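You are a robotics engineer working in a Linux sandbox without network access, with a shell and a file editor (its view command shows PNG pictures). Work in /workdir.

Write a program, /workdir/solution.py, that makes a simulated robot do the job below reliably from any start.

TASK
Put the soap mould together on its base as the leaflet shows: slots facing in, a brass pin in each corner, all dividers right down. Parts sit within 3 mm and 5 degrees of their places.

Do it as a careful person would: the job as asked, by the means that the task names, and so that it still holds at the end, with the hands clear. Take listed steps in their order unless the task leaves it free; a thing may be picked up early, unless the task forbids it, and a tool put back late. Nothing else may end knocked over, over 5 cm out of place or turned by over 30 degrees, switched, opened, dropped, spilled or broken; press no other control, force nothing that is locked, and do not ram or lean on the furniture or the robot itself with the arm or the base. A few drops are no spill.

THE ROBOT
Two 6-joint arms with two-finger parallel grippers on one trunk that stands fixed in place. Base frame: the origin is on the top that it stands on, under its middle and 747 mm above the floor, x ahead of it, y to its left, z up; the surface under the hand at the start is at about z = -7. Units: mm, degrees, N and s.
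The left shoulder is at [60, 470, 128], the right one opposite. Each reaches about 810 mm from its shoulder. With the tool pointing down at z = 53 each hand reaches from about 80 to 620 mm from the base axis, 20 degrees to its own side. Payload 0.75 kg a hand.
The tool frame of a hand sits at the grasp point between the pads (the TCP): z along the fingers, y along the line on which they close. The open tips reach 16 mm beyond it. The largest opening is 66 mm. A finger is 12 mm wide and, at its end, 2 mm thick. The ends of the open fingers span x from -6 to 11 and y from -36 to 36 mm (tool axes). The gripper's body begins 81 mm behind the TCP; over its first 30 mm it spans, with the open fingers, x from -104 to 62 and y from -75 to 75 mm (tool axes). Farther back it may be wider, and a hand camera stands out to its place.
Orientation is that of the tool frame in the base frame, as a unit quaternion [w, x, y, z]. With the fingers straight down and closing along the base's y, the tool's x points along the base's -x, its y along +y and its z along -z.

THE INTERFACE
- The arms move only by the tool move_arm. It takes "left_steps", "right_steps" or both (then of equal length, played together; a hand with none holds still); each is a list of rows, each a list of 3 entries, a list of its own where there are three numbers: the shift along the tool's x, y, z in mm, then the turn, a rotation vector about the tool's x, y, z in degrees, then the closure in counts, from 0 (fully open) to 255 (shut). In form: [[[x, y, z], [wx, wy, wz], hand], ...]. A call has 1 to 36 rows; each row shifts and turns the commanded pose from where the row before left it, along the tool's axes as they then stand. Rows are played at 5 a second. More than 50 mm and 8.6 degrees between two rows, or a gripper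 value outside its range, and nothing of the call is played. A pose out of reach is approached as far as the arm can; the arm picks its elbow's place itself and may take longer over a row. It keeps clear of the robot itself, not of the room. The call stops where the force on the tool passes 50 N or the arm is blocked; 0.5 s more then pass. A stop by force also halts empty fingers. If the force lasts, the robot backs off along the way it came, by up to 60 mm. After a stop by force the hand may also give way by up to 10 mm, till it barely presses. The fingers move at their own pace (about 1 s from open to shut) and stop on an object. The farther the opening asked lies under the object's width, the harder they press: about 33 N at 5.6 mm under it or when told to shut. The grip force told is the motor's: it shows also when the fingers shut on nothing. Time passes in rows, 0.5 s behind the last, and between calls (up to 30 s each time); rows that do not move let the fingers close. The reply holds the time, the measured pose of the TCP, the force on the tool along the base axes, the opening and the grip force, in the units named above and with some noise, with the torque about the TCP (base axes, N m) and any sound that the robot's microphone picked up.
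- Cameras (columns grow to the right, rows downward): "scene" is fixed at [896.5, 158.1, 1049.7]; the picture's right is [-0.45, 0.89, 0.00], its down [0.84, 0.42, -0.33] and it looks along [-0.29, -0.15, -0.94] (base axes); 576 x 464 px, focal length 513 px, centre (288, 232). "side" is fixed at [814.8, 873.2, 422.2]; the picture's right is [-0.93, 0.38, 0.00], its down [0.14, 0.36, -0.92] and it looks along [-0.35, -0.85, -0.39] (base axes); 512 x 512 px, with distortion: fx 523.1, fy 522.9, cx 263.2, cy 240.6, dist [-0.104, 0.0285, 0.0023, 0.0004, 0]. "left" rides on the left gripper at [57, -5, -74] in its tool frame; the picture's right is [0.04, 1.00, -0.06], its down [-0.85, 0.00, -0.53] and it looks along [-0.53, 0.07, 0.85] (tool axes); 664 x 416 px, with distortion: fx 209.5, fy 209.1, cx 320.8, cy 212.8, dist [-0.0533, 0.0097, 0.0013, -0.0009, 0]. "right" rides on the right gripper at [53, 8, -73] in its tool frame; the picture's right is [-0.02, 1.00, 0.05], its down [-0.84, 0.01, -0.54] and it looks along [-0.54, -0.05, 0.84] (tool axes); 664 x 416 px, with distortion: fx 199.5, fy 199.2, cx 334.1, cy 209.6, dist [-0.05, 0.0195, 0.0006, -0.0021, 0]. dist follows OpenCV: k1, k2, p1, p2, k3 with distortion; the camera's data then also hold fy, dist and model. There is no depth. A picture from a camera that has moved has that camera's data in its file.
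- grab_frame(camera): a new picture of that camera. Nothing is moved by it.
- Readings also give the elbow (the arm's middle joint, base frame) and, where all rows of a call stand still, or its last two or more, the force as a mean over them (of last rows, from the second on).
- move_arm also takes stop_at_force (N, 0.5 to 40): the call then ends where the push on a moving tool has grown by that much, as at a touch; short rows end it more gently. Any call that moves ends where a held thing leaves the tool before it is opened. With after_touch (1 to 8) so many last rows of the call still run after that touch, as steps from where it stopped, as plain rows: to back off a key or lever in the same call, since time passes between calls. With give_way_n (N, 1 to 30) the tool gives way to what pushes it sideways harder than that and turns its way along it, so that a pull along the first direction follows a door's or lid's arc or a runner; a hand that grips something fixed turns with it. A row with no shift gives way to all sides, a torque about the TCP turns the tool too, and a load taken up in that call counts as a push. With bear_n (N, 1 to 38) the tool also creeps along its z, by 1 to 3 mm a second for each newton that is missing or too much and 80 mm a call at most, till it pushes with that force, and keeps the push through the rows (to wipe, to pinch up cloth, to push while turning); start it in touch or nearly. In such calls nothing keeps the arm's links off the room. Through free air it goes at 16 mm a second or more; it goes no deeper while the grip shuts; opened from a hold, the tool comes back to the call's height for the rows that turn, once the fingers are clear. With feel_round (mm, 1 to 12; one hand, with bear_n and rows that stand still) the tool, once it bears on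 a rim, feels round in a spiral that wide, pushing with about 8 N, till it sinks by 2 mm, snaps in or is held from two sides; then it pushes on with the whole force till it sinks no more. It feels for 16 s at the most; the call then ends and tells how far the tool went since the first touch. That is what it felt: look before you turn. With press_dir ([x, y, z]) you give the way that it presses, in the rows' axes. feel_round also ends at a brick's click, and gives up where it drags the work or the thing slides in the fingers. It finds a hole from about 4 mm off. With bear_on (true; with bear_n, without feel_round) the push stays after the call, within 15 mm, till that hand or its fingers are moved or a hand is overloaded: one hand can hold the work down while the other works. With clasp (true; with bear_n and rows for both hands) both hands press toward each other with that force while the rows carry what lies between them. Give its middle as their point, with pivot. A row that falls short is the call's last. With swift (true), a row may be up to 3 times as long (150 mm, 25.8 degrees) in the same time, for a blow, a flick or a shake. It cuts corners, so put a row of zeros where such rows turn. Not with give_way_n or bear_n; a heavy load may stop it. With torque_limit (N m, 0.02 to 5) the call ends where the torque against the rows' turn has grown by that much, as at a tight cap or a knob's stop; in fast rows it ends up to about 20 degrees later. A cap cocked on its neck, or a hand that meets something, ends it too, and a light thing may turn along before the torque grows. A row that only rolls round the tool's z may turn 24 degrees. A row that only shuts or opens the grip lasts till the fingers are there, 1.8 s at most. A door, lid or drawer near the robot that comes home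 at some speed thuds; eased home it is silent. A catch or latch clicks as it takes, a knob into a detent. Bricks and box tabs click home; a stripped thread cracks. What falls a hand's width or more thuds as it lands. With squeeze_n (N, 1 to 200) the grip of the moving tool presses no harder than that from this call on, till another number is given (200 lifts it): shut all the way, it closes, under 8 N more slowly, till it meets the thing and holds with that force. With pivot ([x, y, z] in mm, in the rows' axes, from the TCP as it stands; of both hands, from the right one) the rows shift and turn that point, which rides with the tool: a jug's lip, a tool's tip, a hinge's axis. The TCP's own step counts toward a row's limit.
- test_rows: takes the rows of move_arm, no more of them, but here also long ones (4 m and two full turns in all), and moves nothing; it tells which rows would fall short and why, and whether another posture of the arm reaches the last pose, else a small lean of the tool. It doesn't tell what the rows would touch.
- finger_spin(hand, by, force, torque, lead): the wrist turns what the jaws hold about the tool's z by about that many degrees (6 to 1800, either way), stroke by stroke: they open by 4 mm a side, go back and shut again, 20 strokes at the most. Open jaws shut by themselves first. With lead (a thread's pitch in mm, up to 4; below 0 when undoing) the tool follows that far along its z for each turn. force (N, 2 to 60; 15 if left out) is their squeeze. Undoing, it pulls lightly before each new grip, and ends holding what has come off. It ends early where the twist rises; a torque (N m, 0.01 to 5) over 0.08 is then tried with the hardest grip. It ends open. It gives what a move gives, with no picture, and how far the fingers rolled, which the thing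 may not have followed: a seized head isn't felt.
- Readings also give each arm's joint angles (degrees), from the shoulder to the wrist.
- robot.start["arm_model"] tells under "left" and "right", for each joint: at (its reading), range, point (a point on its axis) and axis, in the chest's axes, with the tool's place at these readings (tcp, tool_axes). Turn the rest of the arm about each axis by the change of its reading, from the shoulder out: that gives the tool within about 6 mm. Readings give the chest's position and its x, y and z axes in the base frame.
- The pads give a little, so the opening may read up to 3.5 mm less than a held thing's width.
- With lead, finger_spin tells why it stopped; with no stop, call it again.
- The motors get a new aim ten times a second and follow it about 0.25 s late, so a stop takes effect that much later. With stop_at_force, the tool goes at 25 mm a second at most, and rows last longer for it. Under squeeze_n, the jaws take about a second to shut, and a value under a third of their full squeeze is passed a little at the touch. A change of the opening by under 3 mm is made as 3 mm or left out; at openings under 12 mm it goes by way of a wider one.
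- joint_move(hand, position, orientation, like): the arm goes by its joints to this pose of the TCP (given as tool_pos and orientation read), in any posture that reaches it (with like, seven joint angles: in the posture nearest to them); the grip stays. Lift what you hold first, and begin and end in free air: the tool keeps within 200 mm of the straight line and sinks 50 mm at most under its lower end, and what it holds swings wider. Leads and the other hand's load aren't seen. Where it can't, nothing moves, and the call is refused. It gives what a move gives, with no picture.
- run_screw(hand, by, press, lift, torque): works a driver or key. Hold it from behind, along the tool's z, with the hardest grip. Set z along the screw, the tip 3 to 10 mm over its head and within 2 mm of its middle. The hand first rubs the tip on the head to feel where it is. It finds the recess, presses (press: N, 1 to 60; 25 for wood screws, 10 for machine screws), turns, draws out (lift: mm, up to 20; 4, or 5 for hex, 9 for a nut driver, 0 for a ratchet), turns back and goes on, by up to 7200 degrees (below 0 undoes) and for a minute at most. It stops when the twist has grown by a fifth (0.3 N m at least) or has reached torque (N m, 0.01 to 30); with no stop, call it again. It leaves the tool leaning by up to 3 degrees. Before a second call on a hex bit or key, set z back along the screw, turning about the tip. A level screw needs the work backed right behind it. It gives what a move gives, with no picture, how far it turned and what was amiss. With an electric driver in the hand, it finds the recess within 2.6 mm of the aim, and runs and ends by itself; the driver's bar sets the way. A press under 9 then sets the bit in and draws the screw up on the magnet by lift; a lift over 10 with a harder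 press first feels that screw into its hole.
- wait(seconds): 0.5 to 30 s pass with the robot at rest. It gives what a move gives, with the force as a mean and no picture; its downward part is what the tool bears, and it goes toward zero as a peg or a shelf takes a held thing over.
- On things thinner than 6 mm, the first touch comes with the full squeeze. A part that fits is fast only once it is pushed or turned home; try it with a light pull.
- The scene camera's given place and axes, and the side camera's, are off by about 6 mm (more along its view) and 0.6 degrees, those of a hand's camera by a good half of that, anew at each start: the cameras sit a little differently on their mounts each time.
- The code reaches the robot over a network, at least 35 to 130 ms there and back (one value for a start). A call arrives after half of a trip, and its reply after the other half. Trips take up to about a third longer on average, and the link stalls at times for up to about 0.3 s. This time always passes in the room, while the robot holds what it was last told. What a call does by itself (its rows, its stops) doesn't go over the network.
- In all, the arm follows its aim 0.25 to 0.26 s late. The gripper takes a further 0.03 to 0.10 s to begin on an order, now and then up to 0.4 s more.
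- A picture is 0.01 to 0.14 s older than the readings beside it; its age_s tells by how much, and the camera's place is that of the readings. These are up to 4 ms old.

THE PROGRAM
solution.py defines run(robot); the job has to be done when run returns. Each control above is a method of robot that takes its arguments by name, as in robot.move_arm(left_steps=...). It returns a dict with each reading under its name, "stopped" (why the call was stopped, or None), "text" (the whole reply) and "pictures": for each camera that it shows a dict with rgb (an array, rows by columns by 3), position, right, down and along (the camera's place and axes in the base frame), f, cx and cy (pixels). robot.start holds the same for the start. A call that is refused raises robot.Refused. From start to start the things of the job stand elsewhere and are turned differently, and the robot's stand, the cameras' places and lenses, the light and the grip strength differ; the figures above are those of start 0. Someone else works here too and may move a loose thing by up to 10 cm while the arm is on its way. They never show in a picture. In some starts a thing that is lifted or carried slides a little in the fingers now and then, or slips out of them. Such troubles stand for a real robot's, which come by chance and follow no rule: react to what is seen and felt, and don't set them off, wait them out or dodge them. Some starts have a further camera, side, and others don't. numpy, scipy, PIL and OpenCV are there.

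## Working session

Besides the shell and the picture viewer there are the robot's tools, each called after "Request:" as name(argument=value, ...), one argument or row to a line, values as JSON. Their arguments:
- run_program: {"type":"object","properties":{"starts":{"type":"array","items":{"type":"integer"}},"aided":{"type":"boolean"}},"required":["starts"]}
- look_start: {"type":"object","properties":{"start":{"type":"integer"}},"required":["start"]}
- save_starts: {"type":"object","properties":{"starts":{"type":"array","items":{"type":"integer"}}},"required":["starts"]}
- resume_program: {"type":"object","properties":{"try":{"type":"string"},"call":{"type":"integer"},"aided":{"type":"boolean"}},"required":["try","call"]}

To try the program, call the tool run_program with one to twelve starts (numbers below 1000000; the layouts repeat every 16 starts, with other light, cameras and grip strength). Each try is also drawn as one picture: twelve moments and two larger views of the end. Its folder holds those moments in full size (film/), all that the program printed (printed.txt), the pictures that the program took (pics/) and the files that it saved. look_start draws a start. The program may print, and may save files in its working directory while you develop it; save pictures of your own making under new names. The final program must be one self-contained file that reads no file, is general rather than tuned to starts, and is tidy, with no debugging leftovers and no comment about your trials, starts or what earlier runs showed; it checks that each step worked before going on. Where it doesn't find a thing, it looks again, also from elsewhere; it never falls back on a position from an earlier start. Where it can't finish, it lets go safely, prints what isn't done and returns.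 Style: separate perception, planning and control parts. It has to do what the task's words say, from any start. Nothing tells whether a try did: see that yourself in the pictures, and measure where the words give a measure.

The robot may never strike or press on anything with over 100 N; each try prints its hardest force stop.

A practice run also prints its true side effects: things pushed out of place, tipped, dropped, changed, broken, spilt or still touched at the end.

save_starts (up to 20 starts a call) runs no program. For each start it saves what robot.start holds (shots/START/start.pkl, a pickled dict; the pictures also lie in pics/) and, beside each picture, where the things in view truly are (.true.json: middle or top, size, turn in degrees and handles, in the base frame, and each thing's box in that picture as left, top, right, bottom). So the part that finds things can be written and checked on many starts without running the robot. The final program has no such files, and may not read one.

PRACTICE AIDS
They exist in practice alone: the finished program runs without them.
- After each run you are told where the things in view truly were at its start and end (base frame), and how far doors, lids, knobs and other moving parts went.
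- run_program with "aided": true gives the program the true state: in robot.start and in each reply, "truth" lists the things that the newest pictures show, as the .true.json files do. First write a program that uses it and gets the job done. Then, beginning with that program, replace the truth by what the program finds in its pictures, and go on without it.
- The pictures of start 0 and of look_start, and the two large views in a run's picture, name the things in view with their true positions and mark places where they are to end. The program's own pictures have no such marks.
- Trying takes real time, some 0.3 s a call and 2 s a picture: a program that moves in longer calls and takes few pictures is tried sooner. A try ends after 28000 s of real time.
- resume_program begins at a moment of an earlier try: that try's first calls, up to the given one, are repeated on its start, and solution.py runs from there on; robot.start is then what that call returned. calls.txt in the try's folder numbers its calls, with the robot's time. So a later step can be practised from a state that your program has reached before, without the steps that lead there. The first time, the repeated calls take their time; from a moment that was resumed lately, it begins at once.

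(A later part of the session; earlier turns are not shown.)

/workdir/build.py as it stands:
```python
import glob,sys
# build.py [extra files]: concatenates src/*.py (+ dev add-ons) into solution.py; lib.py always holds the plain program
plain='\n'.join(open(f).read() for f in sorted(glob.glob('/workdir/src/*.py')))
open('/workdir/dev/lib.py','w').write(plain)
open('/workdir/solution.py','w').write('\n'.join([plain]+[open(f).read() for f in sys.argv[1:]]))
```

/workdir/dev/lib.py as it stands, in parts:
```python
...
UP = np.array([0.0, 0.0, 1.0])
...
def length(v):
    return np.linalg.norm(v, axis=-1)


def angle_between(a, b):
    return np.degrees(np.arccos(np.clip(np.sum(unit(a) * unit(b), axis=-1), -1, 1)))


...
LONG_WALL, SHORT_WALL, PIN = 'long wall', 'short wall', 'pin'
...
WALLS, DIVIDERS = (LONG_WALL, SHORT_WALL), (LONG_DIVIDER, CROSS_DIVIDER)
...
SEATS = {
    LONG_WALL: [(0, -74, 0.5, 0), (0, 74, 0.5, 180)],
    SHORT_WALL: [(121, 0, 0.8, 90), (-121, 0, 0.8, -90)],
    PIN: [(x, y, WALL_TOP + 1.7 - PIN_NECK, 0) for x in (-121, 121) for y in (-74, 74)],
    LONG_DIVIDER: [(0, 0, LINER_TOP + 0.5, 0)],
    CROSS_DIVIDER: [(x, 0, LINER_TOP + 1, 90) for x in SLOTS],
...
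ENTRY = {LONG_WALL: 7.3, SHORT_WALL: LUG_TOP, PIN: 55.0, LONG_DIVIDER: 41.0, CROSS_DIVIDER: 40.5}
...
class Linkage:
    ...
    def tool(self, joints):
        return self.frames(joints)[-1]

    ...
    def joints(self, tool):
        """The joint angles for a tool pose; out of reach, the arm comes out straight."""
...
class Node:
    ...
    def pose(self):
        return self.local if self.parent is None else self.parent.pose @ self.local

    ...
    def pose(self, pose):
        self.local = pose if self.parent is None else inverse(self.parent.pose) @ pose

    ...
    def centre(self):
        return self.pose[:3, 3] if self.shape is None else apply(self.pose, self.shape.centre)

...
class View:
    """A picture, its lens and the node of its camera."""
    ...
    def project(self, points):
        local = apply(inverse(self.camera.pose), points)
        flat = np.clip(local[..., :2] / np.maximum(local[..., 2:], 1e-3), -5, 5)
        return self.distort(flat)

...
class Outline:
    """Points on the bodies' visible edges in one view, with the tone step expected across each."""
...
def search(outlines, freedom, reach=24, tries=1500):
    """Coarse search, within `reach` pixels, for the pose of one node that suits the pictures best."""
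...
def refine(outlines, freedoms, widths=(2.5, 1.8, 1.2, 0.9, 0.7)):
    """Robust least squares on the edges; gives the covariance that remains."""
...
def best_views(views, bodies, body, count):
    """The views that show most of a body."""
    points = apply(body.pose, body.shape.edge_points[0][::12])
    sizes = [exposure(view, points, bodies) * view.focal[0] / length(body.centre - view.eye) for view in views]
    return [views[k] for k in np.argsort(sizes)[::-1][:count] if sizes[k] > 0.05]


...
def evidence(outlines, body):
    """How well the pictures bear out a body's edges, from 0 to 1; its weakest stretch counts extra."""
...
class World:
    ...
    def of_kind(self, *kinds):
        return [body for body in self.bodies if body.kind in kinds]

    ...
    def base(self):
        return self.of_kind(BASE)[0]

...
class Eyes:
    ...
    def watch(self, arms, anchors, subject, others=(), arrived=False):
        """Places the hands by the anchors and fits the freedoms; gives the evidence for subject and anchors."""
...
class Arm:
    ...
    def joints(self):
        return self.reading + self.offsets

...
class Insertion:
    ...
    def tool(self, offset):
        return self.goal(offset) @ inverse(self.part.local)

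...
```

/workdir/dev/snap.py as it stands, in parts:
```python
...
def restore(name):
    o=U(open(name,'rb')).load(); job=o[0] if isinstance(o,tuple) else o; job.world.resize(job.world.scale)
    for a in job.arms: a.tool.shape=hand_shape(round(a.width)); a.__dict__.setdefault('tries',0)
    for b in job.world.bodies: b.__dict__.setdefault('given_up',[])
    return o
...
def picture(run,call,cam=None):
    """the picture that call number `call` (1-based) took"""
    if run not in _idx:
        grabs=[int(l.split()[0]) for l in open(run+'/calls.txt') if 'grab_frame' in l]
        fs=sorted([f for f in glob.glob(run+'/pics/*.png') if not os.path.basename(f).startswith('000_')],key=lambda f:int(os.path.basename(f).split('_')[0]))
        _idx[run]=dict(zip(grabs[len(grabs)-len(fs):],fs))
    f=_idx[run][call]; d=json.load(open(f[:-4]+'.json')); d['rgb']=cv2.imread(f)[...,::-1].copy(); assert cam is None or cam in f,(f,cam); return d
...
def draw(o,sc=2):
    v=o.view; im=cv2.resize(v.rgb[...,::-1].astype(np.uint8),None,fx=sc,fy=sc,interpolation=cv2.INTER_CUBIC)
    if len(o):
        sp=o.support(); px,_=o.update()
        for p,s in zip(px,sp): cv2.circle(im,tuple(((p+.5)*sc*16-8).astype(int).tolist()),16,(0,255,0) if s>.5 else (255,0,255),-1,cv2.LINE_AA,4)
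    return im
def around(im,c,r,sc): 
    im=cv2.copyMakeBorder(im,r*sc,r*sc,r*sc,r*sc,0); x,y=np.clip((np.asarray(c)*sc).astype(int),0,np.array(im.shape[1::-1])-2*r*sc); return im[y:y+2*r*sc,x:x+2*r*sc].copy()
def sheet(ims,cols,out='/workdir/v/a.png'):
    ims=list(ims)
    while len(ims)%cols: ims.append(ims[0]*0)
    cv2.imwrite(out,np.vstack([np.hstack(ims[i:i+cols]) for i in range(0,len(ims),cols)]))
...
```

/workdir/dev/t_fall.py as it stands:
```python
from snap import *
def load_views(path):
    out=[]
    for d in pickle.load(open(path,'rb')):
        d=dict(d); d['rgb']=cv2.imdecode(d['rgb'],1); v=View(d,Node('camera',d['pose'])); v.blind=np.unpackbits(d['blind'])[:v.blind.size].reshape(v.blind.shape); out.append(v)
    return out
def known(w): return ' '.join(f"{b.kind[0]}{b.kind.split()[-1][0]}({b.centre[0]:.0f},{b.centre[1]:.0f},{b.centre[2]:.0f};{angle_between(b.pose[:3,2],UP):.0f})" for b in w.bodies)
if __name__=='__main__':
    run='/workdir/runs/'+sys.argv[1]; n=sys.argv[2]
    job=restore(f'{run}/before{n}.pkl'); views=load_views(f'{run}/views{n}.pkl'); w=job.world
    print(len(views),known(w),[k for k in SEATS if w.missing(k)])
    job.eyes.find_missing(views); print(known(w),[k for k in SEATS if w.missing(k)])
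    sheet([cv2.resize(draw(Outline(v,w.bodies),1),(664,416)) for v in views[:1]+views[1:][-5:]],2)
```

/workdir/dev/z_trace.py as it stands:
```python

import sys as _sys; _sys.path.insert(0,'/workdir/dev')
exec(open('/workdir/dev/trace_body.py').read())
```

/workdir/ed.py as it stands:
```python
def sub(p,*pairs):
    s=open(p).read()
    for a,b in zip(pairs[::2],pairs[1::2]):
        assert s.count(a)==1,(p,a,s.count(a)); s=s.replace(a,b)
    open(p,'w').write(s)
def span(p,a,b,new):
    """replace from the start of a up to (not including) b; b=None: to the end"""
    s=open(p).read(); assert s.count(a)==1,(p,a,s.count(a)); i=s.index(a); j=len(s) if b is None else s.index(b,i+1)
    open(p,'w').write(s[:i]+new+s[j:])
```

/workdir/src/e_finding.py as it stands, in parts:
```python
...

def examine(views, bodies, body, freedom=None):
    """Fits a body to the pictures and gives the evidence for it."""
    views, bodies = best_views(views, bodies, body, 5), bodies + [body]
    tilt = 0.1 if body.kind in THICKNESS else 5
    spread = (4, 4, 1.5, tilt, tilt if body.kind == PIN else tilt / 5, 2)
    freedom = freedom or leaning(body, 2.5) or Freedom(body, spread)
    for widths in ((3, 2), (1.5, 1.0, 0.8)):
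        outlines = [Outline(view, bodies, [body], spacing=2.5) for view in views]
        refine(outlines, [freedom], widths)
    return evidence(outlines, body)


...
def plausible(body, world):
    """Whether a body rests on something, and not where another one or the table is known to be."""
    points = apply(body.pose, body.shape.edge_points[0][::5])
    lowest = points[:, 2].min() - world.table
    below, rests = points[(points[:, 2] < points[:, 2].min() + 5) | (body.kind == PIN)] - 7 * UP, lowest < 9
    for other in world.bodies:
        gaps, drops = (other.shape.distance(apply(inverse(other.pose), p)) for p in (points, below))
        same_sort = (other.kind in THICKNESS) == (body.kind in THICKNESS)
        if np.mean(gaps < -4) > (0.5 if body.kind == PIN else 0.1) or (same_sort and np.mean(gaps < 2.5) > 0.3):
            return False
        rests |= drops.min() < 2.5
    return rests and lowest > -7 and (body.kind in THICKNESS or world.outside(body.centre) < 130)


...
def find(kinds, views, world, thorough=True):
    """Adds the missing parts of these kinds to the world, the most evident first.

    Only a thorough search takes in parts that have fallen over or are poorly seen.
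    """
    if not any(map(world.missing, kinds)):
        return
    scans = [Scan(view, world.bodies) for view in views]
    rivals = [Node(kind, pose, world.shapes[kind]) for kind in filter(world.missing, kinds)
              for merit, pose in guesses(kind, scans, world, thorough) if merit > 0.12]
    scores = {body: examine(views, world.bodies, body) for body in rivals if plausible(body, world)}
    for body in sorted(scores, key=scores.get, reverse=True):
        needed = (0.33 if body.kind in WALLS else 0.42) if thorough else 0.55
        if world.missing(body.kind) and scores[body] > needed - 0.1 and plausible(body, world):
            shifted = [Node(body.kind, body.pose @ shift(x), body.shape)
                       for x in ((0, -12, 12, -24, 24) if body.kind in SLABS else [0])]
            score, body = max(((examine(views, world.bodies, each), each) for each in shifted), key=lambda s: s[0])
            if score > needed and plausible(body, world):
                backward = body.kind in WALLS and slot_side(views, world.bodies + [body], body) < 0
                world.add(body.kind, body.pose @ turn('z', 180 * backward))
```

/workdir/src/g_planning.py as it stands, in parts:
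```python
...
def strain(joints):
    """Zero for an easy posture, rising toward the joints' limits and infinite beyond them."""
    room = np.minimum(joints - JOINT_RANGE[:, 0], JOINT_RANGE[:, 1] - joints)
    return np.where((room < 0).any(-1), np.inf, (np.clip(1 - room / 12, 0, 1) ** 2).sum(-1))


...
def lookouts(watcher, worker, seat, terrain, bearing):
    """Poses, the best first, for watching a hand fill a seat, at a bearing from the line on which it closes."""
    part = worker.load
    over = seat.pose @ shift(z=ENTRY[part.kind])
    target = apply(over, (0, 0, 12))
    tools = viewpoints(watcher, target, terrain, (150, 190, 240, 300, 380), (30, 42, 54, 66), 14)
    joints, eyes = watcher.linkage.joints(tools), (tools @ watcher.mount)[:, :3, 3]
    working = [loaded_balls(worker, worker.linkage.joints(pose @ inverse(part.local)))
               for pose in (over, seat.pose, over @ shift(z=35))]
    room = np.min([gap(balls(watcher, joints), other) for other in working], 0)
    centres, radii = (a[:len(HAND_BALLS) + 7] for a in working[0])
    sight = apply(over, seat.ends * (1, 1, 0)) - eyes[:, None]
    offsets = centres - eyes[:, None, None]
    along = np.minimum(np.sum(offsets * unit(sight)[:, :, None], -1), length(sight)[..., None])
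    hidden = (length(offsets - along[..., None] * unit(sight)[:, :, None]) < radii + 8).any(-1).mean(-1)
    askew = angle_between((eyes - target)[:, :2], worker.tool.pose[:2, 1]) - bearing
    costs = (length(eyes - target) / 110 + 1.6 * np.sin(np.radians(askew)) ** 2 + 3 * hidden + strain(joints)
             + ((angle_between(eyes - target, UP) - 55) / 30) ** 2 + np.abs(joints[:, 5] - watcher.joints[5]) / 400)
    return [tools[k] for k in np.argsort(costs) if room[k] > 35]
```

```bash
cd /workdir; export OMP_NUM_THREADS=1 OPENBLAS_NUM_THREADS=1; cat > dev/t_cnt.py <<'E'
# how many edge points bear out each part that a run's finder accepted
from t_fall import *
import re
for run in sys.argv[1:]:
  for f in sorted(glob.glob(run+'/views*.pkl'),key=lambda p:int(p.split('views')[-1][:-4])):
    n=f.split('views')[-1][:-4]
    if not os.path.exists(f'{run}/job{n}.pkl'): continue
    old=restore(f'{run}/before{n}.pkl').world; w=restore(f'{run}/job{n}.pkl').world; views=None; out=[]
    for b in w.of_kind(*SEATS):
        if any(length(b.centre-o.centre)<.5 for o in old.of_kind(b.kind)): continue
        views=views or load_views(f); rest=[x for x in w.bodies if x is not b]
        os_=[Outline(v,w.bodies,[b],spacing=2.5) for v in best_views(views,rest,b,5)]
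        out.append(f"{b.kind[0]}{b.kind.split()[-1][0]}{b.centre[0]:.0f}:{evidence(os_,b)*100:.0f}/{sum(map(len,os_))}/{len(os_)}")
    if out: print(run[-11:],n,' '.join(out),flush=True)
E
python dev/t_cnt.py runs/027_start* runs/026_start3[27] runs/025_start*
```

```text
027_start48 49 sw502:77/1287/5 sw485:77/1049/5 lw534:69/1239/5 lw551:75/1128/5 cd489:86/848/5 ld518:77/1217/5 cd393:85/687/5 cd326:84/539/5 cd441:85/806/5 pp623:83/219/5 pp560:74/230/5 pp551:74/170/5 pp554:71/152/5
027_start50 51 sw469:88/1048/5 sw479:85/945/5 lw446:63/1180/5 ld458:85/1402/5 cd522:85/992/5 cd463:78/849/5 cd430:78/645/5 cd575:79/943/5 lw435:64/1331/5 pp622:84/24/2 pp562:78/412/5 pp624:75/155/4 pp614:81/88/3
027_start53 46 sw446:81/1251/5 sw438:85/1177/5 lw463:69/1465/5 lw472:57/1164/5 cd438:85/1075/5 cd378:84/714/5 ld455:78/1223/5 cd487:74/1017/5 cd126:58/23/1 pp574:77/182/5 pp546:59/395/5 pp540:53/280/5 pp542:44/311/5
027_start53 638 cd474:90/816/4
027_start53 661 cd415:82/86/2
027_start53 901 cd466:84/633/4
027_start53 955 cd496:92/74/1
027_start54 49 sw467:81/1127/5 lw431:62/960/5 lw445:65/1142/5 sw478:74/1244/5 cd568:91/937/5 cd478:91/778/5 cd505:87/830/5 cd420:81/640/5 ld454:80/1296/5 pp641:84/183/5 pp640:69/199/5 pp632:77/151/5 pp622:74/202/5
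027_start57 59 lw423:78/114/1
027_start58 47 sw412:89/1118/5 sw400:80/1181/5 lw364:68/1101/5 lw376:57/1282/5 cd513:88/697/5 ld388:83/1280/5 cd471:82/744/5 cd428:76/483/5 cd557:81/665/5 pp614:77/154/5 pp614:77/159/5 pp611:76/157/5 pp564:59/156/5
027_start61 48 sw466:80/966/5 sw472:63/941/5 lw446:55/1002/5 cd438:87/790/5 cd571:84/917/5 cd479:83/945/5 ld459:85/1261/5 cd510:83/959/5 lw452:62/1297/5 pp542:70/428/5 pp634:75/156/5 pp634:69/156/5 pp647:50/146/5
027_start61 290 pp637:79/106/4
026_start32 47 lw551:77/1391/5 sw486:84/1034/5 sw502:77/963/5 lw534:63/1310/5 cd488:87/882/5 ld518:81/1428/5 cd440:86/775/5 cd326:82/387/5 cd392:81/424/5 pp598:83/199/5 pp517:83/199/5 pp551:69/167/5 pp554:69/189/5
026_start37 49 sw447:91/1061/5 sw438:77/1102/5 lw464:73/1170/5 lw472:74/968/5 ld456:85/1054/5 cd438:82/1071/5 cd487:86/1001/5 cd378:81/732/5 cd516:69/466/5 pp541:85/279/5 pp533:88/188/5 pp555:74/86/5 pp574:66/133/5
025_start33 44 lw540:61/1373/5 lw554:61/1214/5 sw512:86/973/5 sw498:84/969/5 ld526:81/1152/5 cd506:83/721/5 cd463:79/784/5 cd420:78/840/5 cd377:82/635/5 pp565:56/146/5 pp563:60/129/5 pp559:73/200/5 pp632:64/191/5
025_start33 386 pp554:69/234/4
025_start35 48 lw501:71/1306/5 lw498:72/1013/5 sw509:82/987/5 sw513:83/1103/5 ld505:84/1213/5 cd443:86/777/5 cd372:88/627/5 cd333:79/558/5 cd413:85/732/5 pp514:76/151/5 pp506:70/115/5 pp498:69/53/3 pp605:62/268/5
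025_start39 62 pp494:84/182/4
025_start39 355 pp483:83/283/4
025_start40 48 lw502:82/1158/5 lw495:70/1091/5 sw520:65/939/5 sw513:75/1005/5 ld507:84/1103/5 cd397:84/754/5 cd433:88/857/5 cd369:85/706/5 cd313:84/581/5 pp497:70/170/5 pp490:78/169/5 pp484:69/166/5 pp579:89/398/5
025_start40 300 sw509:88/862/4
025_start43 49 lw507:66/1113/5 lw526:35/1358/5 sw492:71/1141/5 sw542:46/712/5 ld496:77/1209/5 cd528:77/718/5 cd443:85/713/5 cd486:81/811/5 cd552:80/694/5 pp626:66/114/5 pp631:69/120/5 pp639:76/190/5 pp721:77/125/5
025_start44 45 lw508:66/1282/5 lw485:73/1113/5 sw553:79/1187/5 sw576:67/778/5 ld530:83/1598/5 cd498:88/904/5 cd403:88/783/5 cd451:87/951/5 cd341:81/506/5 pp560:63/151/5 pp561:69/122/5 pp544:73/189/5 pp584:59/152/5
025_start47 50 lw514:63/1344/5 lw514:64/1310/5 sw517:73/1047/5 sw516:74/1143/5 ld515:78/1388/5 cd359:88/929/5 cd413:88/915/5 cd313:90/553/5 cd457:80/794/5 pp522:69/173/5 pp519:77/154/5 pp518:70/92/5 pp565:71/185/5
025_start62 50 lw633:60/1531/5 lw666:69/1090/5 sw568:61/892/5 sw535:74/892/5 ld601:77/1205/5 cd251:80/726/5 cd307:79/735/5 cd279:79/777/5 cd220:71/567/5 pp401:60/153/5 pp373:55/127/5 pp345:55/154/5 pp317:67/132/5
```

```bash
cd /workdir; export OMP_NUM_THREADS=1 OPENBLAS_NUM_THREADS=1; python - <<'E'
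from ed import *
sub('src/e_finding.py','''def examine(views, bodies, body, freedom=None):
    """Fits a body to the pictures and gives the evidence for it."""''','''def examine(views, bodies, body, freedom=None, doubt=0):
    """Fits a body to the pictures and gives the evidence for it, as if `doubt` more edge points spoke against it."""''',
'''        refine(outlines, [freedom], widths)
    return evidence(outlines, body)
''','''        refine(outlines, [freedom], widths)
    return evidence(outlines, body) / (1 + doubt / max(sum(map(len, outlines)), 1))
''',
'''    for other in world.bodies:
        gaps, drops''','''    points[:, 2] = np.maximum(points[:, 2], world.table + 6.5)
    for other in world.bodies:
        gaps, drops''',
'''    scores = {body: examine(views, world.bodies, body) for body in rivals if plausible(body, world)}
    for body in sorted''','''    assess = partial(examine, views, world.bodies, doubt=6 if PIN in kinds else 45)
    scores = {body: assess(body) for body in rivals if plausible(body, world)}
    for body in sorted''',
'''max(((examine(views, world.bodies, each), each) for each in shifted), key=lambda s: s[0])''','''max(((assess(each), each) for each in shifted), key=lambda scored: scored[0])''')
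E
python build.py dev/z_trace.py
grep -v ' \. aim' runs/027_start48/log.txt | awk '($1+0>=612 && $1+0<=645) || ($1+0>=700 && $1+0<=745)|| ($1+0>=805 && $1+0<=822)' | cut -c1-170
```

```text
 613  1109    o111 ev 0.65 0.63 d [-0.3 -0.1 0.1 -0.0 0.3 -0.1] r 1 1 rel [0.7 0.2 0.3 -0.1 -0.1 -0.4]
 617  1114   o112 ev 0.75 0.77 d [0.0 -0.4 0.3 -0.0 0.9 1.4] r 0 1 rel [-0.1 -0.2 0.5 -0.0 0.8 1.0]
 618  1120 FETCH cross divider
 618  1120  PICK cost 0.7
 618  1120   PICK left cross divider@[392.2 291.5 39.5] g(pad[40.7 0.0 33.2] z[-0.3 0.0 -0.9] x[0.9 -0.0 -0.3] w4.3)
 620  1128    o113 ev 0.81 0.81 d [0.2 0.7 0.2 0.4 -0.1 -0.2] r 1
 623  1131    o114 ev 0.78 0.80 d [0.1 -0.0 0.0 -0.0 0.0 -0.0] r 1
 628  1138    TAKE cross divider@[392.5 292.2 39.7] g(pad[40.7 0.0 33.2] z[-0.3 0.0 -0.9] x[0.9 -0.0 -0.3] w4.3)
 629  1139      width 3.20 inhand [-0.4 0.0 0.1 0.0 -0.0 -0.0]
 631  1142    o115 ev 0.69 0.79 d [-0.5 -0.1 -0.1 0.1 -1.4 0.4] r 1
 631  1142 DELIVER left
 631  1142  INSERT left seat(cross divider -23,0)
 632  1149   POST_WATCHER left seat(cross divider -23,0)
 633  1154     dist [185, 180] q [-46.6 43.1 43.9 1.7 74.8 -4.8]
 635  1154   o116 ev 0.09 0.75 d [0.9 0.1 -0.2 -0.3 -0.9 0.3] r 1 1 rel [-0.5 0.7 54.8 0.6 -0.7 -0.2]
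 635  1154   TROUBLE the cross divider is not seen where it should be
 637  1161 TAKE_STOCK
 640  1171  FOLLOW_STANDS 
 640  1171    moved ev 0.62 0.66 0.81
 700  1290   POST_WATCHER left seat(cross divider 23,0)
 701  1295     dist [181, 178] q [-51.5 46.2 39.0 3.0 77.7 -10.2]
 703  1295   o129 ev 0.24 0.69 d [-1.5 -0.1 0.8 -1.0 2.2 0.4] r 1 1 rel [0.1 0.6 47.1 1.1 2.9 0.4]
 703  1295   ENTER [0.0 0.0] 1
 709  1303    o130 ev 0.18 0.69 d [-0.4 -0.0 0.0 -0.1 0.1 -0.1] r 1 1 rel [-1.5 -1.1 46.7 0.3 3.4 0.8]
 715  1310    o131 ev 0.12 0.69 d [0.9 -0.0 -0.4 0.2 -1.9 0.3] r 1 1 rel [-1.7 -1.1 50.8 -0.2 1.0 0.6]
 715  1310    TROUBLE the cross divider is not seen where it should be
 717  1317 TAKE_STOCK
 720  1327  FOLLOW_STANDS 
 720  1327    moved ev 0.64 0.65 0.81
 727  1350  FIND_MISSING 
 727  1350  o132 missing []
 727  1350   known: bb(497,-16,17;0) pb(451,295,17;0) wb(518,-341,2;0) sw(410,-112,55;0) sw(584,80,55;0) lw(556,-69,54;1) lw(437,37,55;0) cd(304,637,176;18) ld(498,-16,57
 727  1350 DELIVER left
 727  1350  INSERT left seat(cross divider 23,0)
 731  1369   POST_WATCHER left seat(cross divider 23,0)
 732  1374     dist [186, 178] q [-51.4 44.9 40.6 2.7 76.5 -11.4]
 734  1374   o133 ev 0.10 0.70 d [1.2 0.0 -1.0 0.3 -3.0 0.3] r 1 1 rel [0.7 0.1 58.4 0.1 -3.0 1.0]
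 734  1374   ENTER [0.0 0.0] 1
 734  1374    TROUBLE the left arm cannot go straight there
 736  1381 TAKE_STOCK
 739  1392  FOLLOW_STANDS 
 739  1392    moved ev 0.64 0.65 0.81
 806  1523   o145 ev 0.78 0.69 d [0.1 -0.1 0.1 -0.1 0.3 0.2] r 0 2 rel [-0.0 1.7 -1.0 -0.1 0.5 0.5]
 807  1528 FETCH cross divider
 807  1528  PICK cost 0.7
 807  1528   PICK left cross divider@[440.0 294.8 39.7] g(pad[40.7 0.0 33.2] z[-0.3 0.0 -0.9] x[0.9 -0.0 -0.3] w4.3)
 809  1536    o146 ev 0.64 0.79 d [0.7 -2.1 -0.1 -0.2 0.4 -0.1] r 1
 811  1537    o147 ev 0.73 0.82 d [-0.0 -0.2 -0.0 -0.1 -0.0 -0.1] r 1
 813  1540    TAKE cross divider@[440.7 292.5 39.6] g(pad[40.7 0.0 33.2] z[-0.3 0.0 -0.9] x[0.9 -0.0 -0.3] w4.3)
 814  1542      width 3.20 inhand [0.4 0.0 0.6 -0.0 0.0 0.0]
 816  1544    o148 ev 0.68 0.79 d [0.1 -0.0 -0.1 0.2 -1.2 0.3] r 1
 816  1544 DELIVER left
 816  1544  INSERT left seat(cross divider 23,0)
 817  1549   POST_WATCHER left seat(cross divider 23,0)
 818  1554     dist [189, 177] q [-51.8 45.1 39.1 3.5 77.1 -10.2]
 820  1554   o149 ev 0.10 0.70 d [-0.1 0.0 0.1 -0.4 0.8 0.2] r 1 2 rel [0.5 -0.7 58.9 0.7 1.0 0.2]
 820  1554   TROUBLE the cross divider is not seen where it should be
 822  1561 TAKE_STOCK
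```

```bash
cd /workdir; cat src/h_control2.py
```

```text
# Half the length of what has to fit between two guides, and how far the part is slid to and fro to get it in.
CLOSE_FIT = {SHORT_WALL: (65.6, 2.1, 1.3), LONG_DIVIDER: (116.2, 0.5, 0.5), CROSS_DIVIDER: (69.4, 0.8, 0.8)}
# Heights over the seat, and how far outward a wall keeps there to pass the liner and the other walls.
OUTWARD = {LONG_WALL: ((1, 3), (0.5, 1.6)), SHORT_WALL: ((1, 3, 10, 17), (0.5, 1.6, 1.6, 4))}
FEELING = np.array([(0, 0), (0, 0), (0, 1.4), (0, -1.4), (0, 0), (1.4, 0), (-1.4, 0), (1.6, 1.6),
                    (0, 0), (-1.6, -1.6), (-1.6, 1.6), (1.6, -1.6)])
ROCKING = np.array([(0, 0), (0, -1), (1, 0), (0, 1), (-1, 0), (0, -1), (0, 1), (0, 0)])


def rocking_push(force, axes):
    """Forces that bear down while they sway to all sides, and end in a light push."""
    forces = np.c_[ROCKING * (1.5 + force / 5), [-force] * (len(ROCKING) - 1) + [-3]]
    return np.repeat(forces, 2, 0) @ axes[:3, :3].T


class Insertion:
    """Takes one held part into its seat: lined up by sight, and lowered by feel."""

    def __init__(self, arm, seat, watch):
        self.arm, self.seat, self.watch = arm, seat, watch
        self.part, self.height = arm.load, ENTRY[seat.kind] * seat.world.scale
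        self.bias, self.lead = np.zeros(2), np.zeros(2)
        self.held = self.square = self.part.local
        self.arrival = self.tool(shift(0, -8 * (seat.kind == SHORT_WALL), self.height + 14))

    @property
    def level(self):
        return self.seat.relative(self.part)[2, 3]

    def goal(self, offset):
        """The part's pose at an offset from its seat. Near the mouth it goes by the guides."""
        middle = self.seat.mating_pose() if offset[2, 3] > self.height - 15 else self.seat.pose
        outward = np.interp(offset[2, 3], *OUTWARD[self.seat.kind]) if self.seat.kind in WALLS else 0
        return middle @ shift(y=-outward) @ offset

    def tool(self, offset):
        return self.goal(offset) @ inverse(self.part.local)

    def stray(self, offset):
        """Where the two ends of the part's foot are, seen from where they should be."""
        feet = self.seat.ends * (1, 0, 0)
        return apply(inverse(self.goal(offset)) @ self.part.pose, feet) - feet

    def is_at(self, offset, tolerance):
        return length(self.stray(offset) * (1, 1, 0.35)).max() < tolerance

    def steady(self):
        """Takes back half of a pin's seeming lean toward a pad. It shows badly, so that errors in it would add up."""
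        pad = inverse(self.square) @ move(PAD)
        change = to_twist(move(-PAD) @ self.part.local @ pad)
        self.part.local = move(PAD) @ from_twist(change * (1, 0.5, 1, 0.5, 1, 0.5)) @ inverse(pad)

    def look(self, arrived=False):
        self.arm.check_load()
        if arrived:
            self.square = self.part.local
        elif self.seat.kind == PIN:
            self.steady()
        self.watch(in_seat(self.part) if self.level < self.height / 3 else in_grip(self.arm, 1.3), arrived)

    def line_up(self, offset):
        self.bias = np.zeros(2)
        for _ in range(4):
            if angle_between(self.held[:3, 2], self.part.local[:3, 2]) > 12:
                raise Trouble(f'the {self.part.kind} has turned in the fingers')
            for _ in range(4):
                if not self.is_at(offset, 0.8):
                    self.arm.slide(self.tool(offset), 6)
            self.look()
            if self.is_at(offset, 1.2):
                return
        if not self.is_at(offset, 4):
            raise Trouble(f'the {self.part.kind} cannot be lined up')

    def step(self, offset, pace=2.5):
        """A short move that may end in touch, aimed off by how the last ones strayed."""
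        self.arm.slide(self.tool(shift(*self.bias) @ offset), pace, False)
        self.bias = 0.7 * self.bias - 0.55 * self.stray(offset).mean(0)[:2].clip(-2, 2)

    def lower(self, aside, bottom, patience):
        """Goes down in short steps; tells whether the part kept up to within so many mm."""
        for level in np.linspace(self.level, bottom, max(0, int((self.level - bottom) / 6)) + 2)[1:]:
            self.step(shift(*aside, level), 4)
            if self.level > level + patience:
                return False
        return True

    def enter(self, aside, end):
        """One try at getting the part into its seat, a close fit with one end first; tells whether it is in."""
        x, y = aside + self.lead
        if self.seat.kind in CLOSE_FIT:
            half, back, forth = CLOSE_FIT[self.seat.kind]
            tilt = turn('y', end * np.degrees(3.2 / half))
            back, x = x / 2 - back * end, x / 2 + forth * end
            self.line_up(shift(back, y, self.height + 7) @ tilt)
            self.step(shift(back, y, self.height) @ tilt)
            for _ in range(2):
                if not self.is_at(shift(x, y, self.height) @ tilt, 1.0):
                    self.step(shift(x, y, self.height) @ tilt)
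        else:
            self.line_up(shift(x, y, self.height + 4))
        self.step(shift(x, y, self.height - 4))
        self.lead = (self.lead - 0.6 * self.stray(shift(*aside, self.level)).mean(0)[:2]).clip(-2, 2)
        depth = max(self.height - 13, -2)
        if not self.lower(aside / 2, depth, 5) and depth > 0:
            return False
        self.look()
        beside, above, _ = self.seat.misfit(self.part)
        return beside < 7 and above < max(depth + 6.5, 12)

    def astray(self):
        """How far the worse end of a divider is to one side of its slot, and which end that is."""
        ends = self.stray(shift(z=self.level))[:, 1] * (self.seat.kind in DIVIDERS)
        return max(zip(ends, (-1, 1)), key=lambda end: abs(end[0]))

    def ease(self, count):
        """Draws a caught part up a little. A divider is also swept across, for an end beside its slot to find it."""
        offset = shift(z=self.level + 7 + count)
        if self.seat.kind in DIVIDERS:
            aside, end = self.astray()
            sweep = (2 + count) * (-np.sign(aside) if count % 2 or abs(aside) > 2 else (-1) ** (count // 2))
            offset = offset @ shift(y=sweep) @ turn('z', 25 * sweep * end / SLABS[self.seat.kind][0])
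        self.arm.slide(self.tool(offset), 3, False)
        self.bias = np.zeros(2)
        self.step(shift(z=self.level))
        self.look()

    def work_down(self):
        """Lowers an entered part, easing it wherever it catches; tells whether it got near the bottom.

        A divider that catches may be wedging the walls apart, so at first it is rather entered anew.
        """
        near, divider = 9 if self.seat.kind in WALLS else 6, self.seat.kind in DIVIDERS
        for count, aside in enumerate(FEELING[:1 if divider and self.seat.tries < 3 else 7] * (not divider)):
            if count:
                self.ease(count)
            if self.level > max(self.height - 3, near):
                return False
            if self.lower(aside, -3, 4.5 + count) or (self.level < near and abs(self.astray()[0]) < 2 + count / 4):
                return True
        return False

    def scrape(self):
        """Slides a wall that stands on the rim or on the liner across into its groove."""
        for force in (3, 4, 5):
            above, inward = self.seat.misfit(self.part).above, self.seat.relative(self.part)[1, 3]
            if above > 2.2:
                push = self.seat.pose[:3, :3] @ (0, force if above - inward > ENTRY[LONG_WALL] else -force, -2)
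                self.arm.press(np.outer([0.5, 0.8, 1, 1, 1, 0.4], push))
                self.look()

    def press_home(self):
        """Presses harder and harder; tells whether the part went down."""
        for force in (4, 9, 16):
            self.arm.press(rocking_push(force, self.seat.pose))
            self.look()
            if self.seat.misfit(self.part).above < 1 + force / 16:
                return True
            if self.seat.kind in WALLS:
                self.scrape()
        return self.seat.misfit(self.part).above < (2.5 if self.seat.kind in WALLS else 7)

    def run(self):
        self.look(True)
        for end in (1, -1, 1, -1):
            aside = FEELING[self.seat.tries % len(FEELING)]
            self.seat.tries += 1
            self.arm.tries += 1
            if self.enter(aside, end) and self.work_down() and self.press_home():
                return
            self.arm.rise(max(self.height + 8 - self.level, 3))
            self.look()
        raise Trouble(f'the {self.part.kind} does not go in')
```

```bash
cd /workdir; export OMP_NUM_THREADS=1 OPENBLAS_NUM_THREADS=1; cat dev/ov.py | head; python dev/ov.py 027_start48 116 131 149
```

```text
# python dev/ov.py run n n n : stack of overlays
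import sys
from PIL import Image
fs=[f'/workdir/runs/{sys.argv[1]}/o{int(n):03d}.jpg' for n in sys.argv[2:]]
ims=[Image.open(f) for f in fs]
W=max(i.size[0] for i in ims);H=sum(i.size[1] for i in ims)
m=Image.new('RGB',(W,H));y=0
for i in ims: m.paste(i,(0,y));y+=i.size[1]
m.thumbnail((1500,1600));m.save('/workdir/v/a.png')
```

View /workdir/v/a.png

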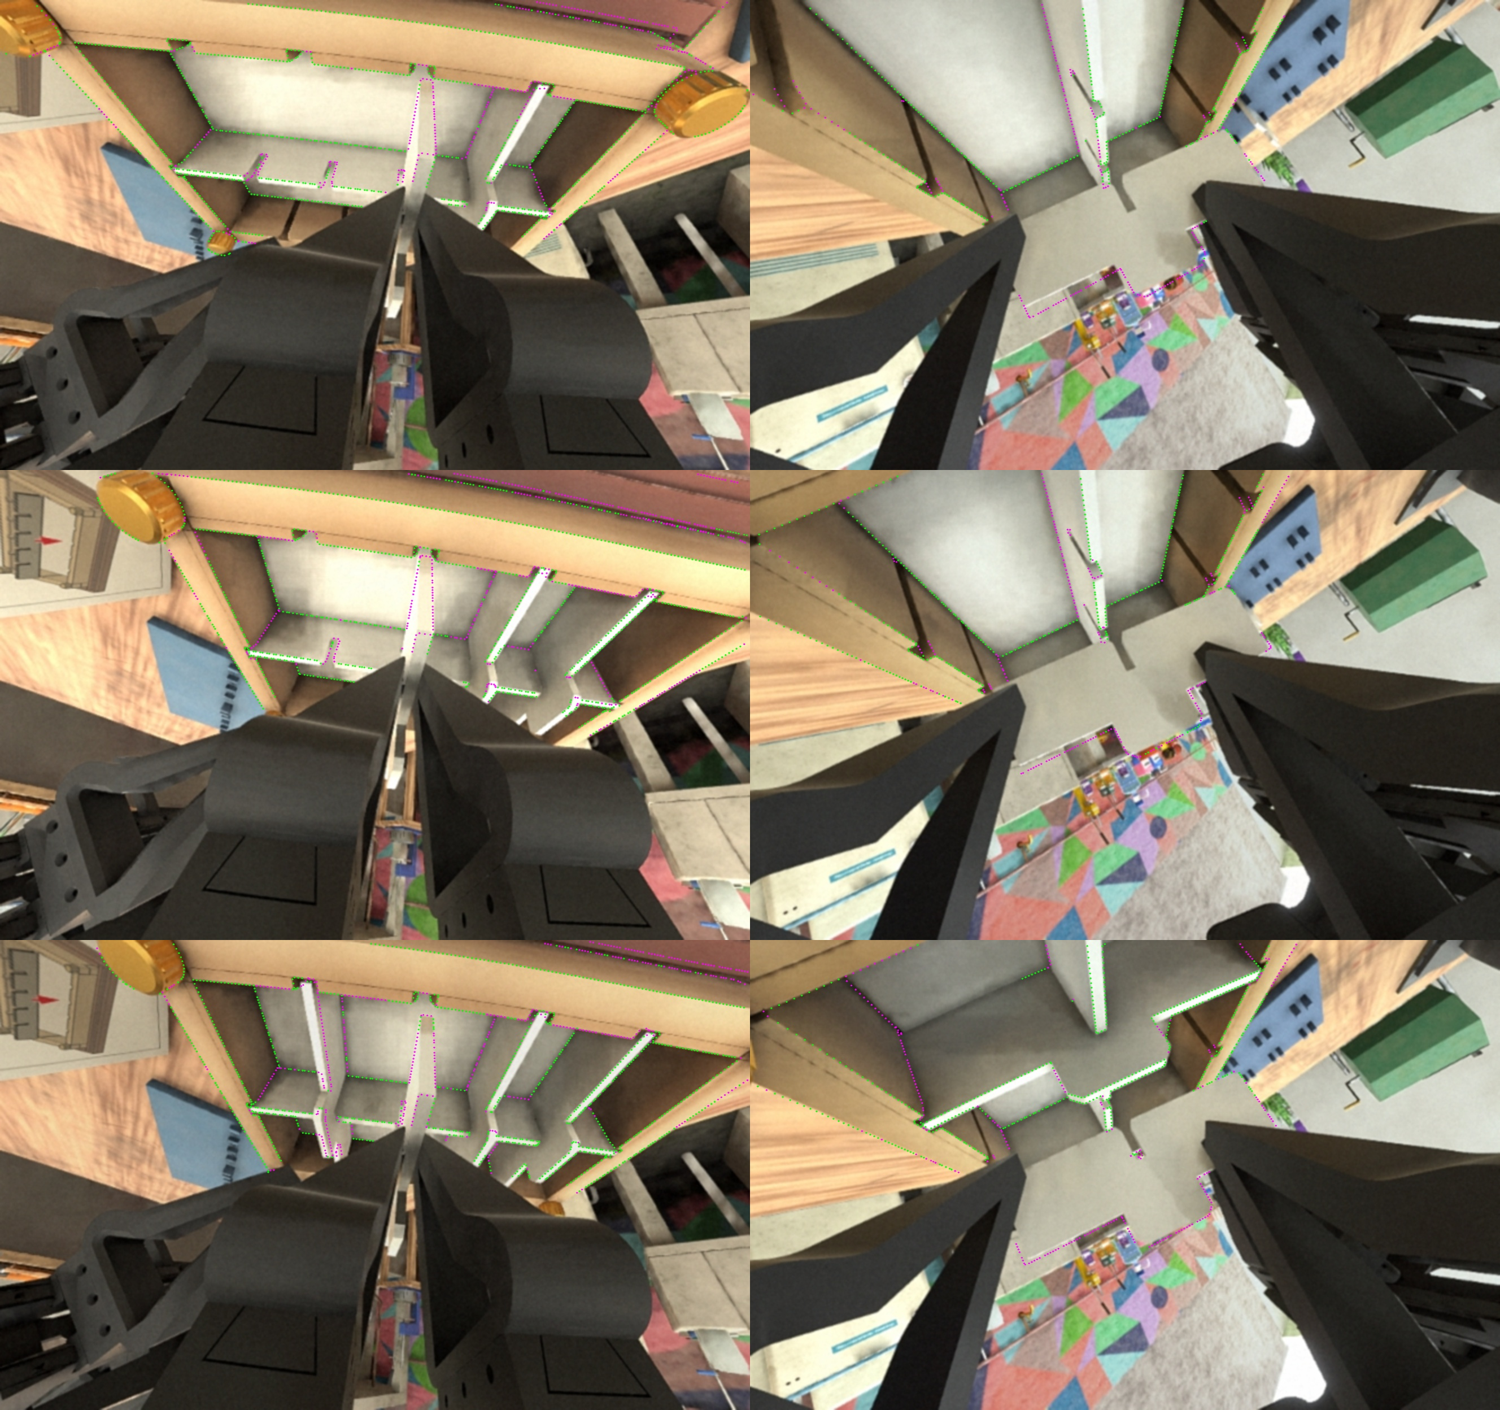

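```bash
cd /workdir; export OMP_NUM_THREADS=1 OPENBLAS_NUM_THREADS=1; cat > dev/st_watch.py <<'E'
from snap import *
import re
rows=[]
for run in sorted(glob.glob('/workdir/runs/02[3567]_start*')+glob.glob('/workdir/runs/02[89]_start*')):
    cur=None
    for l in open(run+'/log.txt'):
        m=re.search(r'INSERT \w+ seat\(([a-z ]+) ',l)
        if m: cur=dict(run=run[-11:],kind=m[1],ev=[],enters=0,geo=None,tr=0); rows.append(cur); continue
        if cur is None: continue
        if 'TROUBLE' in l: cur['tr']=1
        if re.search('FETCH|TAKE_STOCK|REPAIR|INSPECT',l): cur=None; continue
        if 'ENTER' in l: cur['enters']+=1
        m=re.search(r' o(\d\d\d) ev ([\d.]+).*rel \[\S+ \S+ (\S+)',l)
        if m and float(m[3])>ENTRY[cur['kind']]-3:
            cur['ev'].append(float(m[2]))
            if cur['geo'] is None and os.path.exists(f'{run}/s{m[1]}.pkl'):
                job,arms,anchors,subject,a,k,calls=restore(f'{run}/s{m[1]}.pkl')
                if len(arms)>1:
                    c=arms[1].tool.pose@arms[1].mount; t=subject.node.pose[:3,3]
                    cur['geo']=(angle_between(c[:3,3]-t,UP),length(c[:3,3]-t),c[2,1])
pickle.dump(rows,open('/workdir/v/watch.pkl','wb'))
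for kind in SEATS:
    print(kind)
    for lo,hi in ((0,36),(36,48),(48,60),(60,90)):
        for ud in (0,1):
            r=[x for x in rows if x['kind']==kind and x['geo'] and lo<=x['geo'][0]<hi and (x['geo'][2]>0.3)==ud]
            if r: print(f"  slant {lo}-{hi} ud{ud} n={len(r)} dist {np.mean([x['geo'][1] for x in r]):.0f} ev {np.mean([np.mean(x['ev']) for x in r]):.2f} low {np.mean([min(x['ev'])<.3 for x in r]):.2f} enters {np.mean([x['enters'] for x in r]):.2f} trouble {sum(x['tr'] for x in r)}")
E
python dev/st_watch.py
```

```text
long wall
  slant 36-48 ud0 n=1 dist 189 ev 0.61 low 0.00 enters 1.00 trouble 0
  slant 36-48 ud1 n=3 dist 237 ev 0.60 low 0.00 enters 1.00 trouble 0
  slant 48-60 ud0 n=42 dist 211 ev 0.53 low 0.10 enters 1.36 trouble 6
  slant 48-60 ud1 n=19 dist 212 ev 0.58 low 0.05 enters 1.00 trouble 0
  slant 60-90 ud1 n=2 dist 194 ev 0.66 low 0.00 enters 1.00 trouble 0
short wall
  slant 36-48 ud0 n=5 dist 207 ev 0.61 low 0.00 enters 1.00 trouble 0
  slant 36-48 ud1 n=1 dist 289 ev 0.60 low 0.00 enters 1.00 trouble 0
  slant 48-60 ud0 n=30 dist 236 ev 0.61 low 0.00 enters 1.03 trouble 0
  slant 48-60 ud1 n=24 dist 201 ev 0.56 low 0.00 enters 1.54 trouble 5
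  slant 60-90 ud0 n=2 dist 309 ev 0.65 low 0.00 enters 1.00 trouble 0
  slant 60-90 ud1 n=2 dist 250 ev 0.82 low 0.00 enters 1.00 trouble 0
pin
  slant 36-48 ud0 n=7 dist 209 ev 0.62 low 0.00 enters 1.29 trouble 0
  slant 48-60 ud0 n=70 dist 203 ev 0.72 low 0.00 enters 1.31 trouble 9
  slant 48-60 ud1 n=24 dist 211 ev 0.72 low 0.00 enters 1.12 trouble 2
  slant 60-90 ud0 n=11 dist 198 ev 0.75 low 0.00 enters 1.18 trouble 1
  slant 60-90 ud1 n=10 dist 188 ev 0.77 low 0.00 enters 1.00 trouble 2
long divider
  slant 36-48 ud0 n=3 dist 148 ev 0.56 low 0.00 enters 1.33 trouble 0
  slant 48-60 ud0 n=10 dist 193 ev 0.50 low 0.00 enters 1.00 trouble 0
  slant 48-60 ud1 n=11 dist 201 ev 0.46 low 0.00 enters 1.00 trouble 0
cross divider
  slant 36-48 ud0 n=5 dist 156 ev 0.48 low 0.00 enters 1.00 trouble 0
  slant 48-60 ud0 n=39 dist 209 ev 0.47 low 0.03 enters 1.08 trouble 1
  slant 48-60 ud1 n=41 dist 197 ev 0.45 low 0.10 enters 1.05 trouble 1
  slant 60-90 ud1 n=13 dist 154 ev 0.24 low 0.77 enters 0.92 trouble 4
```

```bash
cd /workdir; python - <<'E'
from ed import *
sub('src/g_planning.py','''    costs = (length(eyes - target) / 110 + 1.6 * np.sin(np.radians(askew)) ** 2 + 3 * hidden + strain(joints)
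             + ((angle_between(eyes - target, UP) - 55) / 30) ** 2 + np.abs(joints[:, 5] - watcher.joints[5]) / 400)''',
'''    slant, roll = angle_between(eyes - target, UP), np.abs(joints[:, 5] - watcher.joints[5])
    costs = (length(eyes - target) / 110 + 1.6 * np.sin(np.radians(askew)) ** 2 + 3 * hidden + strain(joints)
             + ((slant - 55) / 30) ** 2 + (slant > 60) * (part.kind in DIVIDERS) + roll / 400)''')
E
show(){ grep -v ' \. aim' runs/027_start$1/log.txt | awk -v a=$2 -v b=$3 '($1+0>=a && $1+0<=b)' | cut -c1-${4:-170}; echo; }; show 50 590 608; show 57 505 526; show 48 278 291
```

```text
 591  1068    o104 ev 0.29 0.70 d [-0.2 -0.2 0.0 0.4 0.3 -0.6] r 0 1 rel [-1.0 -1.4 49.6 -0.5 2.9 0.5]
 597  1075    o105 ev 0.30 0.68 d [-0.0 -0.0 0.3 0.1 -0.0 0.1] r 1 1 rel [-1.1 -1.2 51.3 -0.3 2.6 -0.2]
 605  1087    o106 ev 0.48 0.71 d [0.8 0.3 -0.1 -0.9 -7.7 -0.2] r 0 1 rel [2.2 0.1 33.4 0.8 -7.5 0.0]
 605  1087     failed
 608  1091   o107 ev 0.37 0.70 d [-0.3 -0.2 -0.7 0.8 0.2 -0.1] r 0 1 rel [-0.4 -0.4 44.7 -0.1 -6.7 -0.1]
 608  1091   ENTER [0.0 0.0] -1
 608  1091    TROUBLE the left arm cannot go straight there

 508   917   PRESS_HOME
 509   920    press -4.00 moved [-0.3 0.5 -0.2]
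 511   920    o095 ev 0.50 0.65 d [43.7 1.6 1.2 -0.6 1.3 -1.0] r 1 2
 512   927    press -9.00 moved [-0.1 -0.1 -0.1]
 514   927    o096 ev 0.50 0.65 d [-0.1 0.4 0.4 -0.0 0.1 0.2] r 1 2
 515   931    press -16.00 moved [-0.1 -0.1 -0.0]
 517   931    o097 ev 0.52 0.65 d [-0.0 0.3 0.2 -0.0 0.1 0.2] r 1 2
 521   935   o098 ev 0.58 0.69 d [0.6 0.1 0.1 -0.1 -0.5 0.3] r 1 2
 522   940 FETCH long divider
 522   940  PICK cost 0.1
 522   940   PICK left long divider@[429.3 56.4 52.3] g(pad[0.0 0.0 27.8] z[-0.3 0.0 -0.9] x[-0.9 0.0 0.3] w3.8)
 525   952    o099 ev 0.22 0.86 d [3.4 -1.9 -0.1 0.3 -0.8 1.3] r 2
 525   952    TROUBLE the long divider is not seen where it should be

 280   547   PRESS_HOME
 281   551    press -4.00 moved [0.5 0.2 -0.0]
 283   551    o048 ev 0.82 0.51 d [0.1 -0.3 -1.0 0.0 -0.0 -0.0] r 1 1 rel [-0.0 0.5 -0.3 -0.0 0.0 0.0]
 287   555   o049 ev 0.69 0.55 d [-0.3 -0.5 -0.0 0.0 -0.0 0.0] r 1 1 rel [-0.7 -0.1 -0.3 -0.0 -0.0 0.0]
 288   562 FETCH pin
 288   562  PICK cost 0.2
 288   562   PICK left pin@[554.4 274.6 46.0] g(pad[0.0 0.0 68.7] z[-0.3 0.0 -0.9] x[0.9 -0.0 -0.3] w19.5)
 290   568    o050 ev 0.25 0.67 d [-0.2 0.0 0.1 0.6 -6.1 -0.0] r 1
 290   568    TROUBLE the pin is not seen where it should be
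```

```bash
cd /workdir; show(){ grep -v ' \. aim' runs/027_start$1/log.txt | awk -v a=$2 -v b=$3 '($1+0>=a && $1+0<=b)' | cut -c1-${4:-170}; echo; }; show 61 262 350
```

```text
 265   531   o047 ev 0.87 0.77 d [0.8 0.2 -3.1 0.0 -0.0 0.0] r 2 1 rel [-0.5 -0.1 0.3 0.0 -0.0 0.0]
 266   537 FETCH pin
 266   537  PICK cost 1.7
 266   537   PICK left pin@[633.9 300.9 45.4] g(pad[0.0 0.0 66.1] z[0.6 0.0 -0.8] x[-0.8 0.0 -0.6] w18.7)
 268   543    o048 ev 0.83 0.75 d [0.1 -0.4 0.0 -0.8 -0.8 -0.0] r 2
 271   546    o049 ev 0.83 0.81 d [0.1 -0.1 0.0 0.0 -0.2 -0.0] r 2
 275   551    TAKE pin@[633.6 300.5 45.4] g(pad[0.0 0.0 66.1] z[0.6 0.0 -0.8] x[-0.8 0.0 -0.6] w18.7)
 276   553      width 17.00 inhand [-0.6 0.0 -0.1 0.0 -0.3 0.0]
 277   555    !! stopped in row 6 (left hand): the held thing left the tool; the commanded pose is now the measured one
 277   555    TROUBLE the left arm stopped: stopped in row 6 (left hand): the held thing left the tool; the commanded pose is now the measured one
 280   560 TAKE_STOCK
 283   566  FOLLOW_STANDS 
 283   566    moved base@[494.4 -76.2 17.3] ev 0.55 0.60 0.96
 290   590  FIND_MISSING 
 290   590  o050 missing []
 290   590   known: bb(494,-76,17;0) pb(536,225,17;0) wb(459,-351,3;0) sw(616,-102,54;0) sw(372,-51,54;0) lw(479,-151,54;0) cd(438,229,39;0) cd(571,224,40;0) cd(479,226,4
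 290   590 MAKE_READY
 290   590  BEST_POSE
 290   590    home [494.4 -76.2 29.3]/168/0 target [475.0 -47.1 29.3]/173/0 [18.8 13.9]
 290   590   base [494.4 -76.2 29.3]/168/0
 290   590 FETCH pin
 290   590  PICK cost 1.6
 290   590   PICK left pin@[636.6 299.5 45.9] g(pad[0.0 0.0 66.1] z[-0.8 0.0 -0.6] x[0.6 -0.0 -0.8] w18.7)
 292   607    o051 ev 0.69 0.69 d [-0.1 0.9 -0.2 1.2 0.2 -0.0] r 2
 297   612    o052 ev 0.74 0.69 d [-0.1 0.5 -0.1 0.4 0.2 -0.0] r 2
 302   619    TAKE pin@[636.3 299.5 45.6] g(pad[0.0 0.0 66.1] z[-0.8 0.0 -0.6] x[0.6 -0.0 -0.8] w18.7)
 303   621      width 17.20 inhand [-1.0 0.0 -1.3 -0.0 0.3 0.0]
 305   623    o053 ev 0.96 0.96 d [-0.4 0.1 1.9 0.1 -1.1 0.1] r 2
 305   623 DELIVER left
 305   623  INSERT left seat(pin 121,74)
 307   631   POST_WATCHER left seat(pin 121,74)
 309   642     dist [172, 187] q [-55.5 39.0 56.7 -37.5 47.8 52.7]
 311   642   o054 ev 0.87 0.38 d [0.9 -0.2 -1.3 -0.5 0.7 -0.5] r 2 3 rel [-0.6 -1.1 71.6 0.1 -0.5 0.0]
 311   642   TROUBLE the base is not seen where it should be
 313   647 TAKE_STOCK
 318   666  FOLLOW_STANDS 
 318   666    moved ev 0.55 0.62 0.96
 324   686  FIND_MISSING 
 324   686  o055 missing []
 324   686   known: bb(494,-76,17;0) pb(536,225,17;0) wb(459,-351,3;0) sw(616,-102,54;0) sw(372,-52,54;0) lw(478,-151,54;0) cd(438,228,40;0) cd(571,224,40;0) cd(478,226,4
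 324   686 DELIVER left
 324   686  INSERT left seat(pin 121,74)
 327   703   POST_WATCHER left seat(pin 121,74)
 329   714     dist [173, 189] q [-55.6 38.6 57.4 -38.8 47.3 54.3]
 331   714   o056 ev 0.83 0.38 d [-0.1 -0.0 0.1 -0.6 -0.3 -0.4] r 3 3 rel [-1.8 1.9 74.0 1.2 -0.0 0.0]
 331   714   TROUBLE the short wall is not seen where it should be
 333   719 TAKE_STOCK
 337   736  FOLLOW_STANDS 
 337   736    moved base@[474.2 -71.9 17.3] ev 0.44 0.62 0.94
 344   761  FIND_MISSING 
 344   761  o057 missing []
 344   761   known: bb(474,-72,17;0) pb(536,225,17;0) wb(459,-351,3;0) sw(596,-98,54;0) sw(351,-47,54;1) lw(458,-147,54;0) cd(438,229,39;0) cd(571,224,40;0) cd(478,226,40
 344   761 DELIVER left
 344   761  INSERT left seat(pin 121,74)
 346   773   POST_WATCHER left seat(pin 121,74)
 347   778     dist [174, 198] q [-57.1 35.2 63.1 -39.2 45.2 55.2]
 349   778   o058 ev 0.68 0.72 d [-0.2 -0.0 0.1 -0.5 -4.0 -0.4] r 2 0 rel [-0.2 6.5 75.6 4.7 0.7 -0.0]
 349   778   ENTER [0.0 0.0] 1
```

```bash
cd /workdir; export OMP_NUM_THREADS=1 OPENBLAS_NUM_THREADS=1; grep 'base \[' runs/027_start61/log.txt | head; cat > dev/t_b61.py <<'E'
from snap import *
run='/workdir/runs/027_start61'
ims=[]
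for call,j in ((283,290),(318,324),(337,344)):
    job=restore(f'{run}/job{j}.pkl'); v=View(picture(run,call),job.eyes.overhead); w=job.world
    o=Outline(v,w.bodies,w.mould,3)
    ims.append(around(draw(o,3),v.project(w.base.centre),90,3))
sheet(ims,3,'/workdir/v/b.png')
E
python dev/t_b61.py; python dev/ov.py 027_start61 54 56 58
```

```text
  60   194   base [473.9 -72.7 29.3]/168/0
 290   590   base [494.4 -76.2 29.3]/168/0
 390   826   base [473.9 -71.9 29.3]/168/0
```

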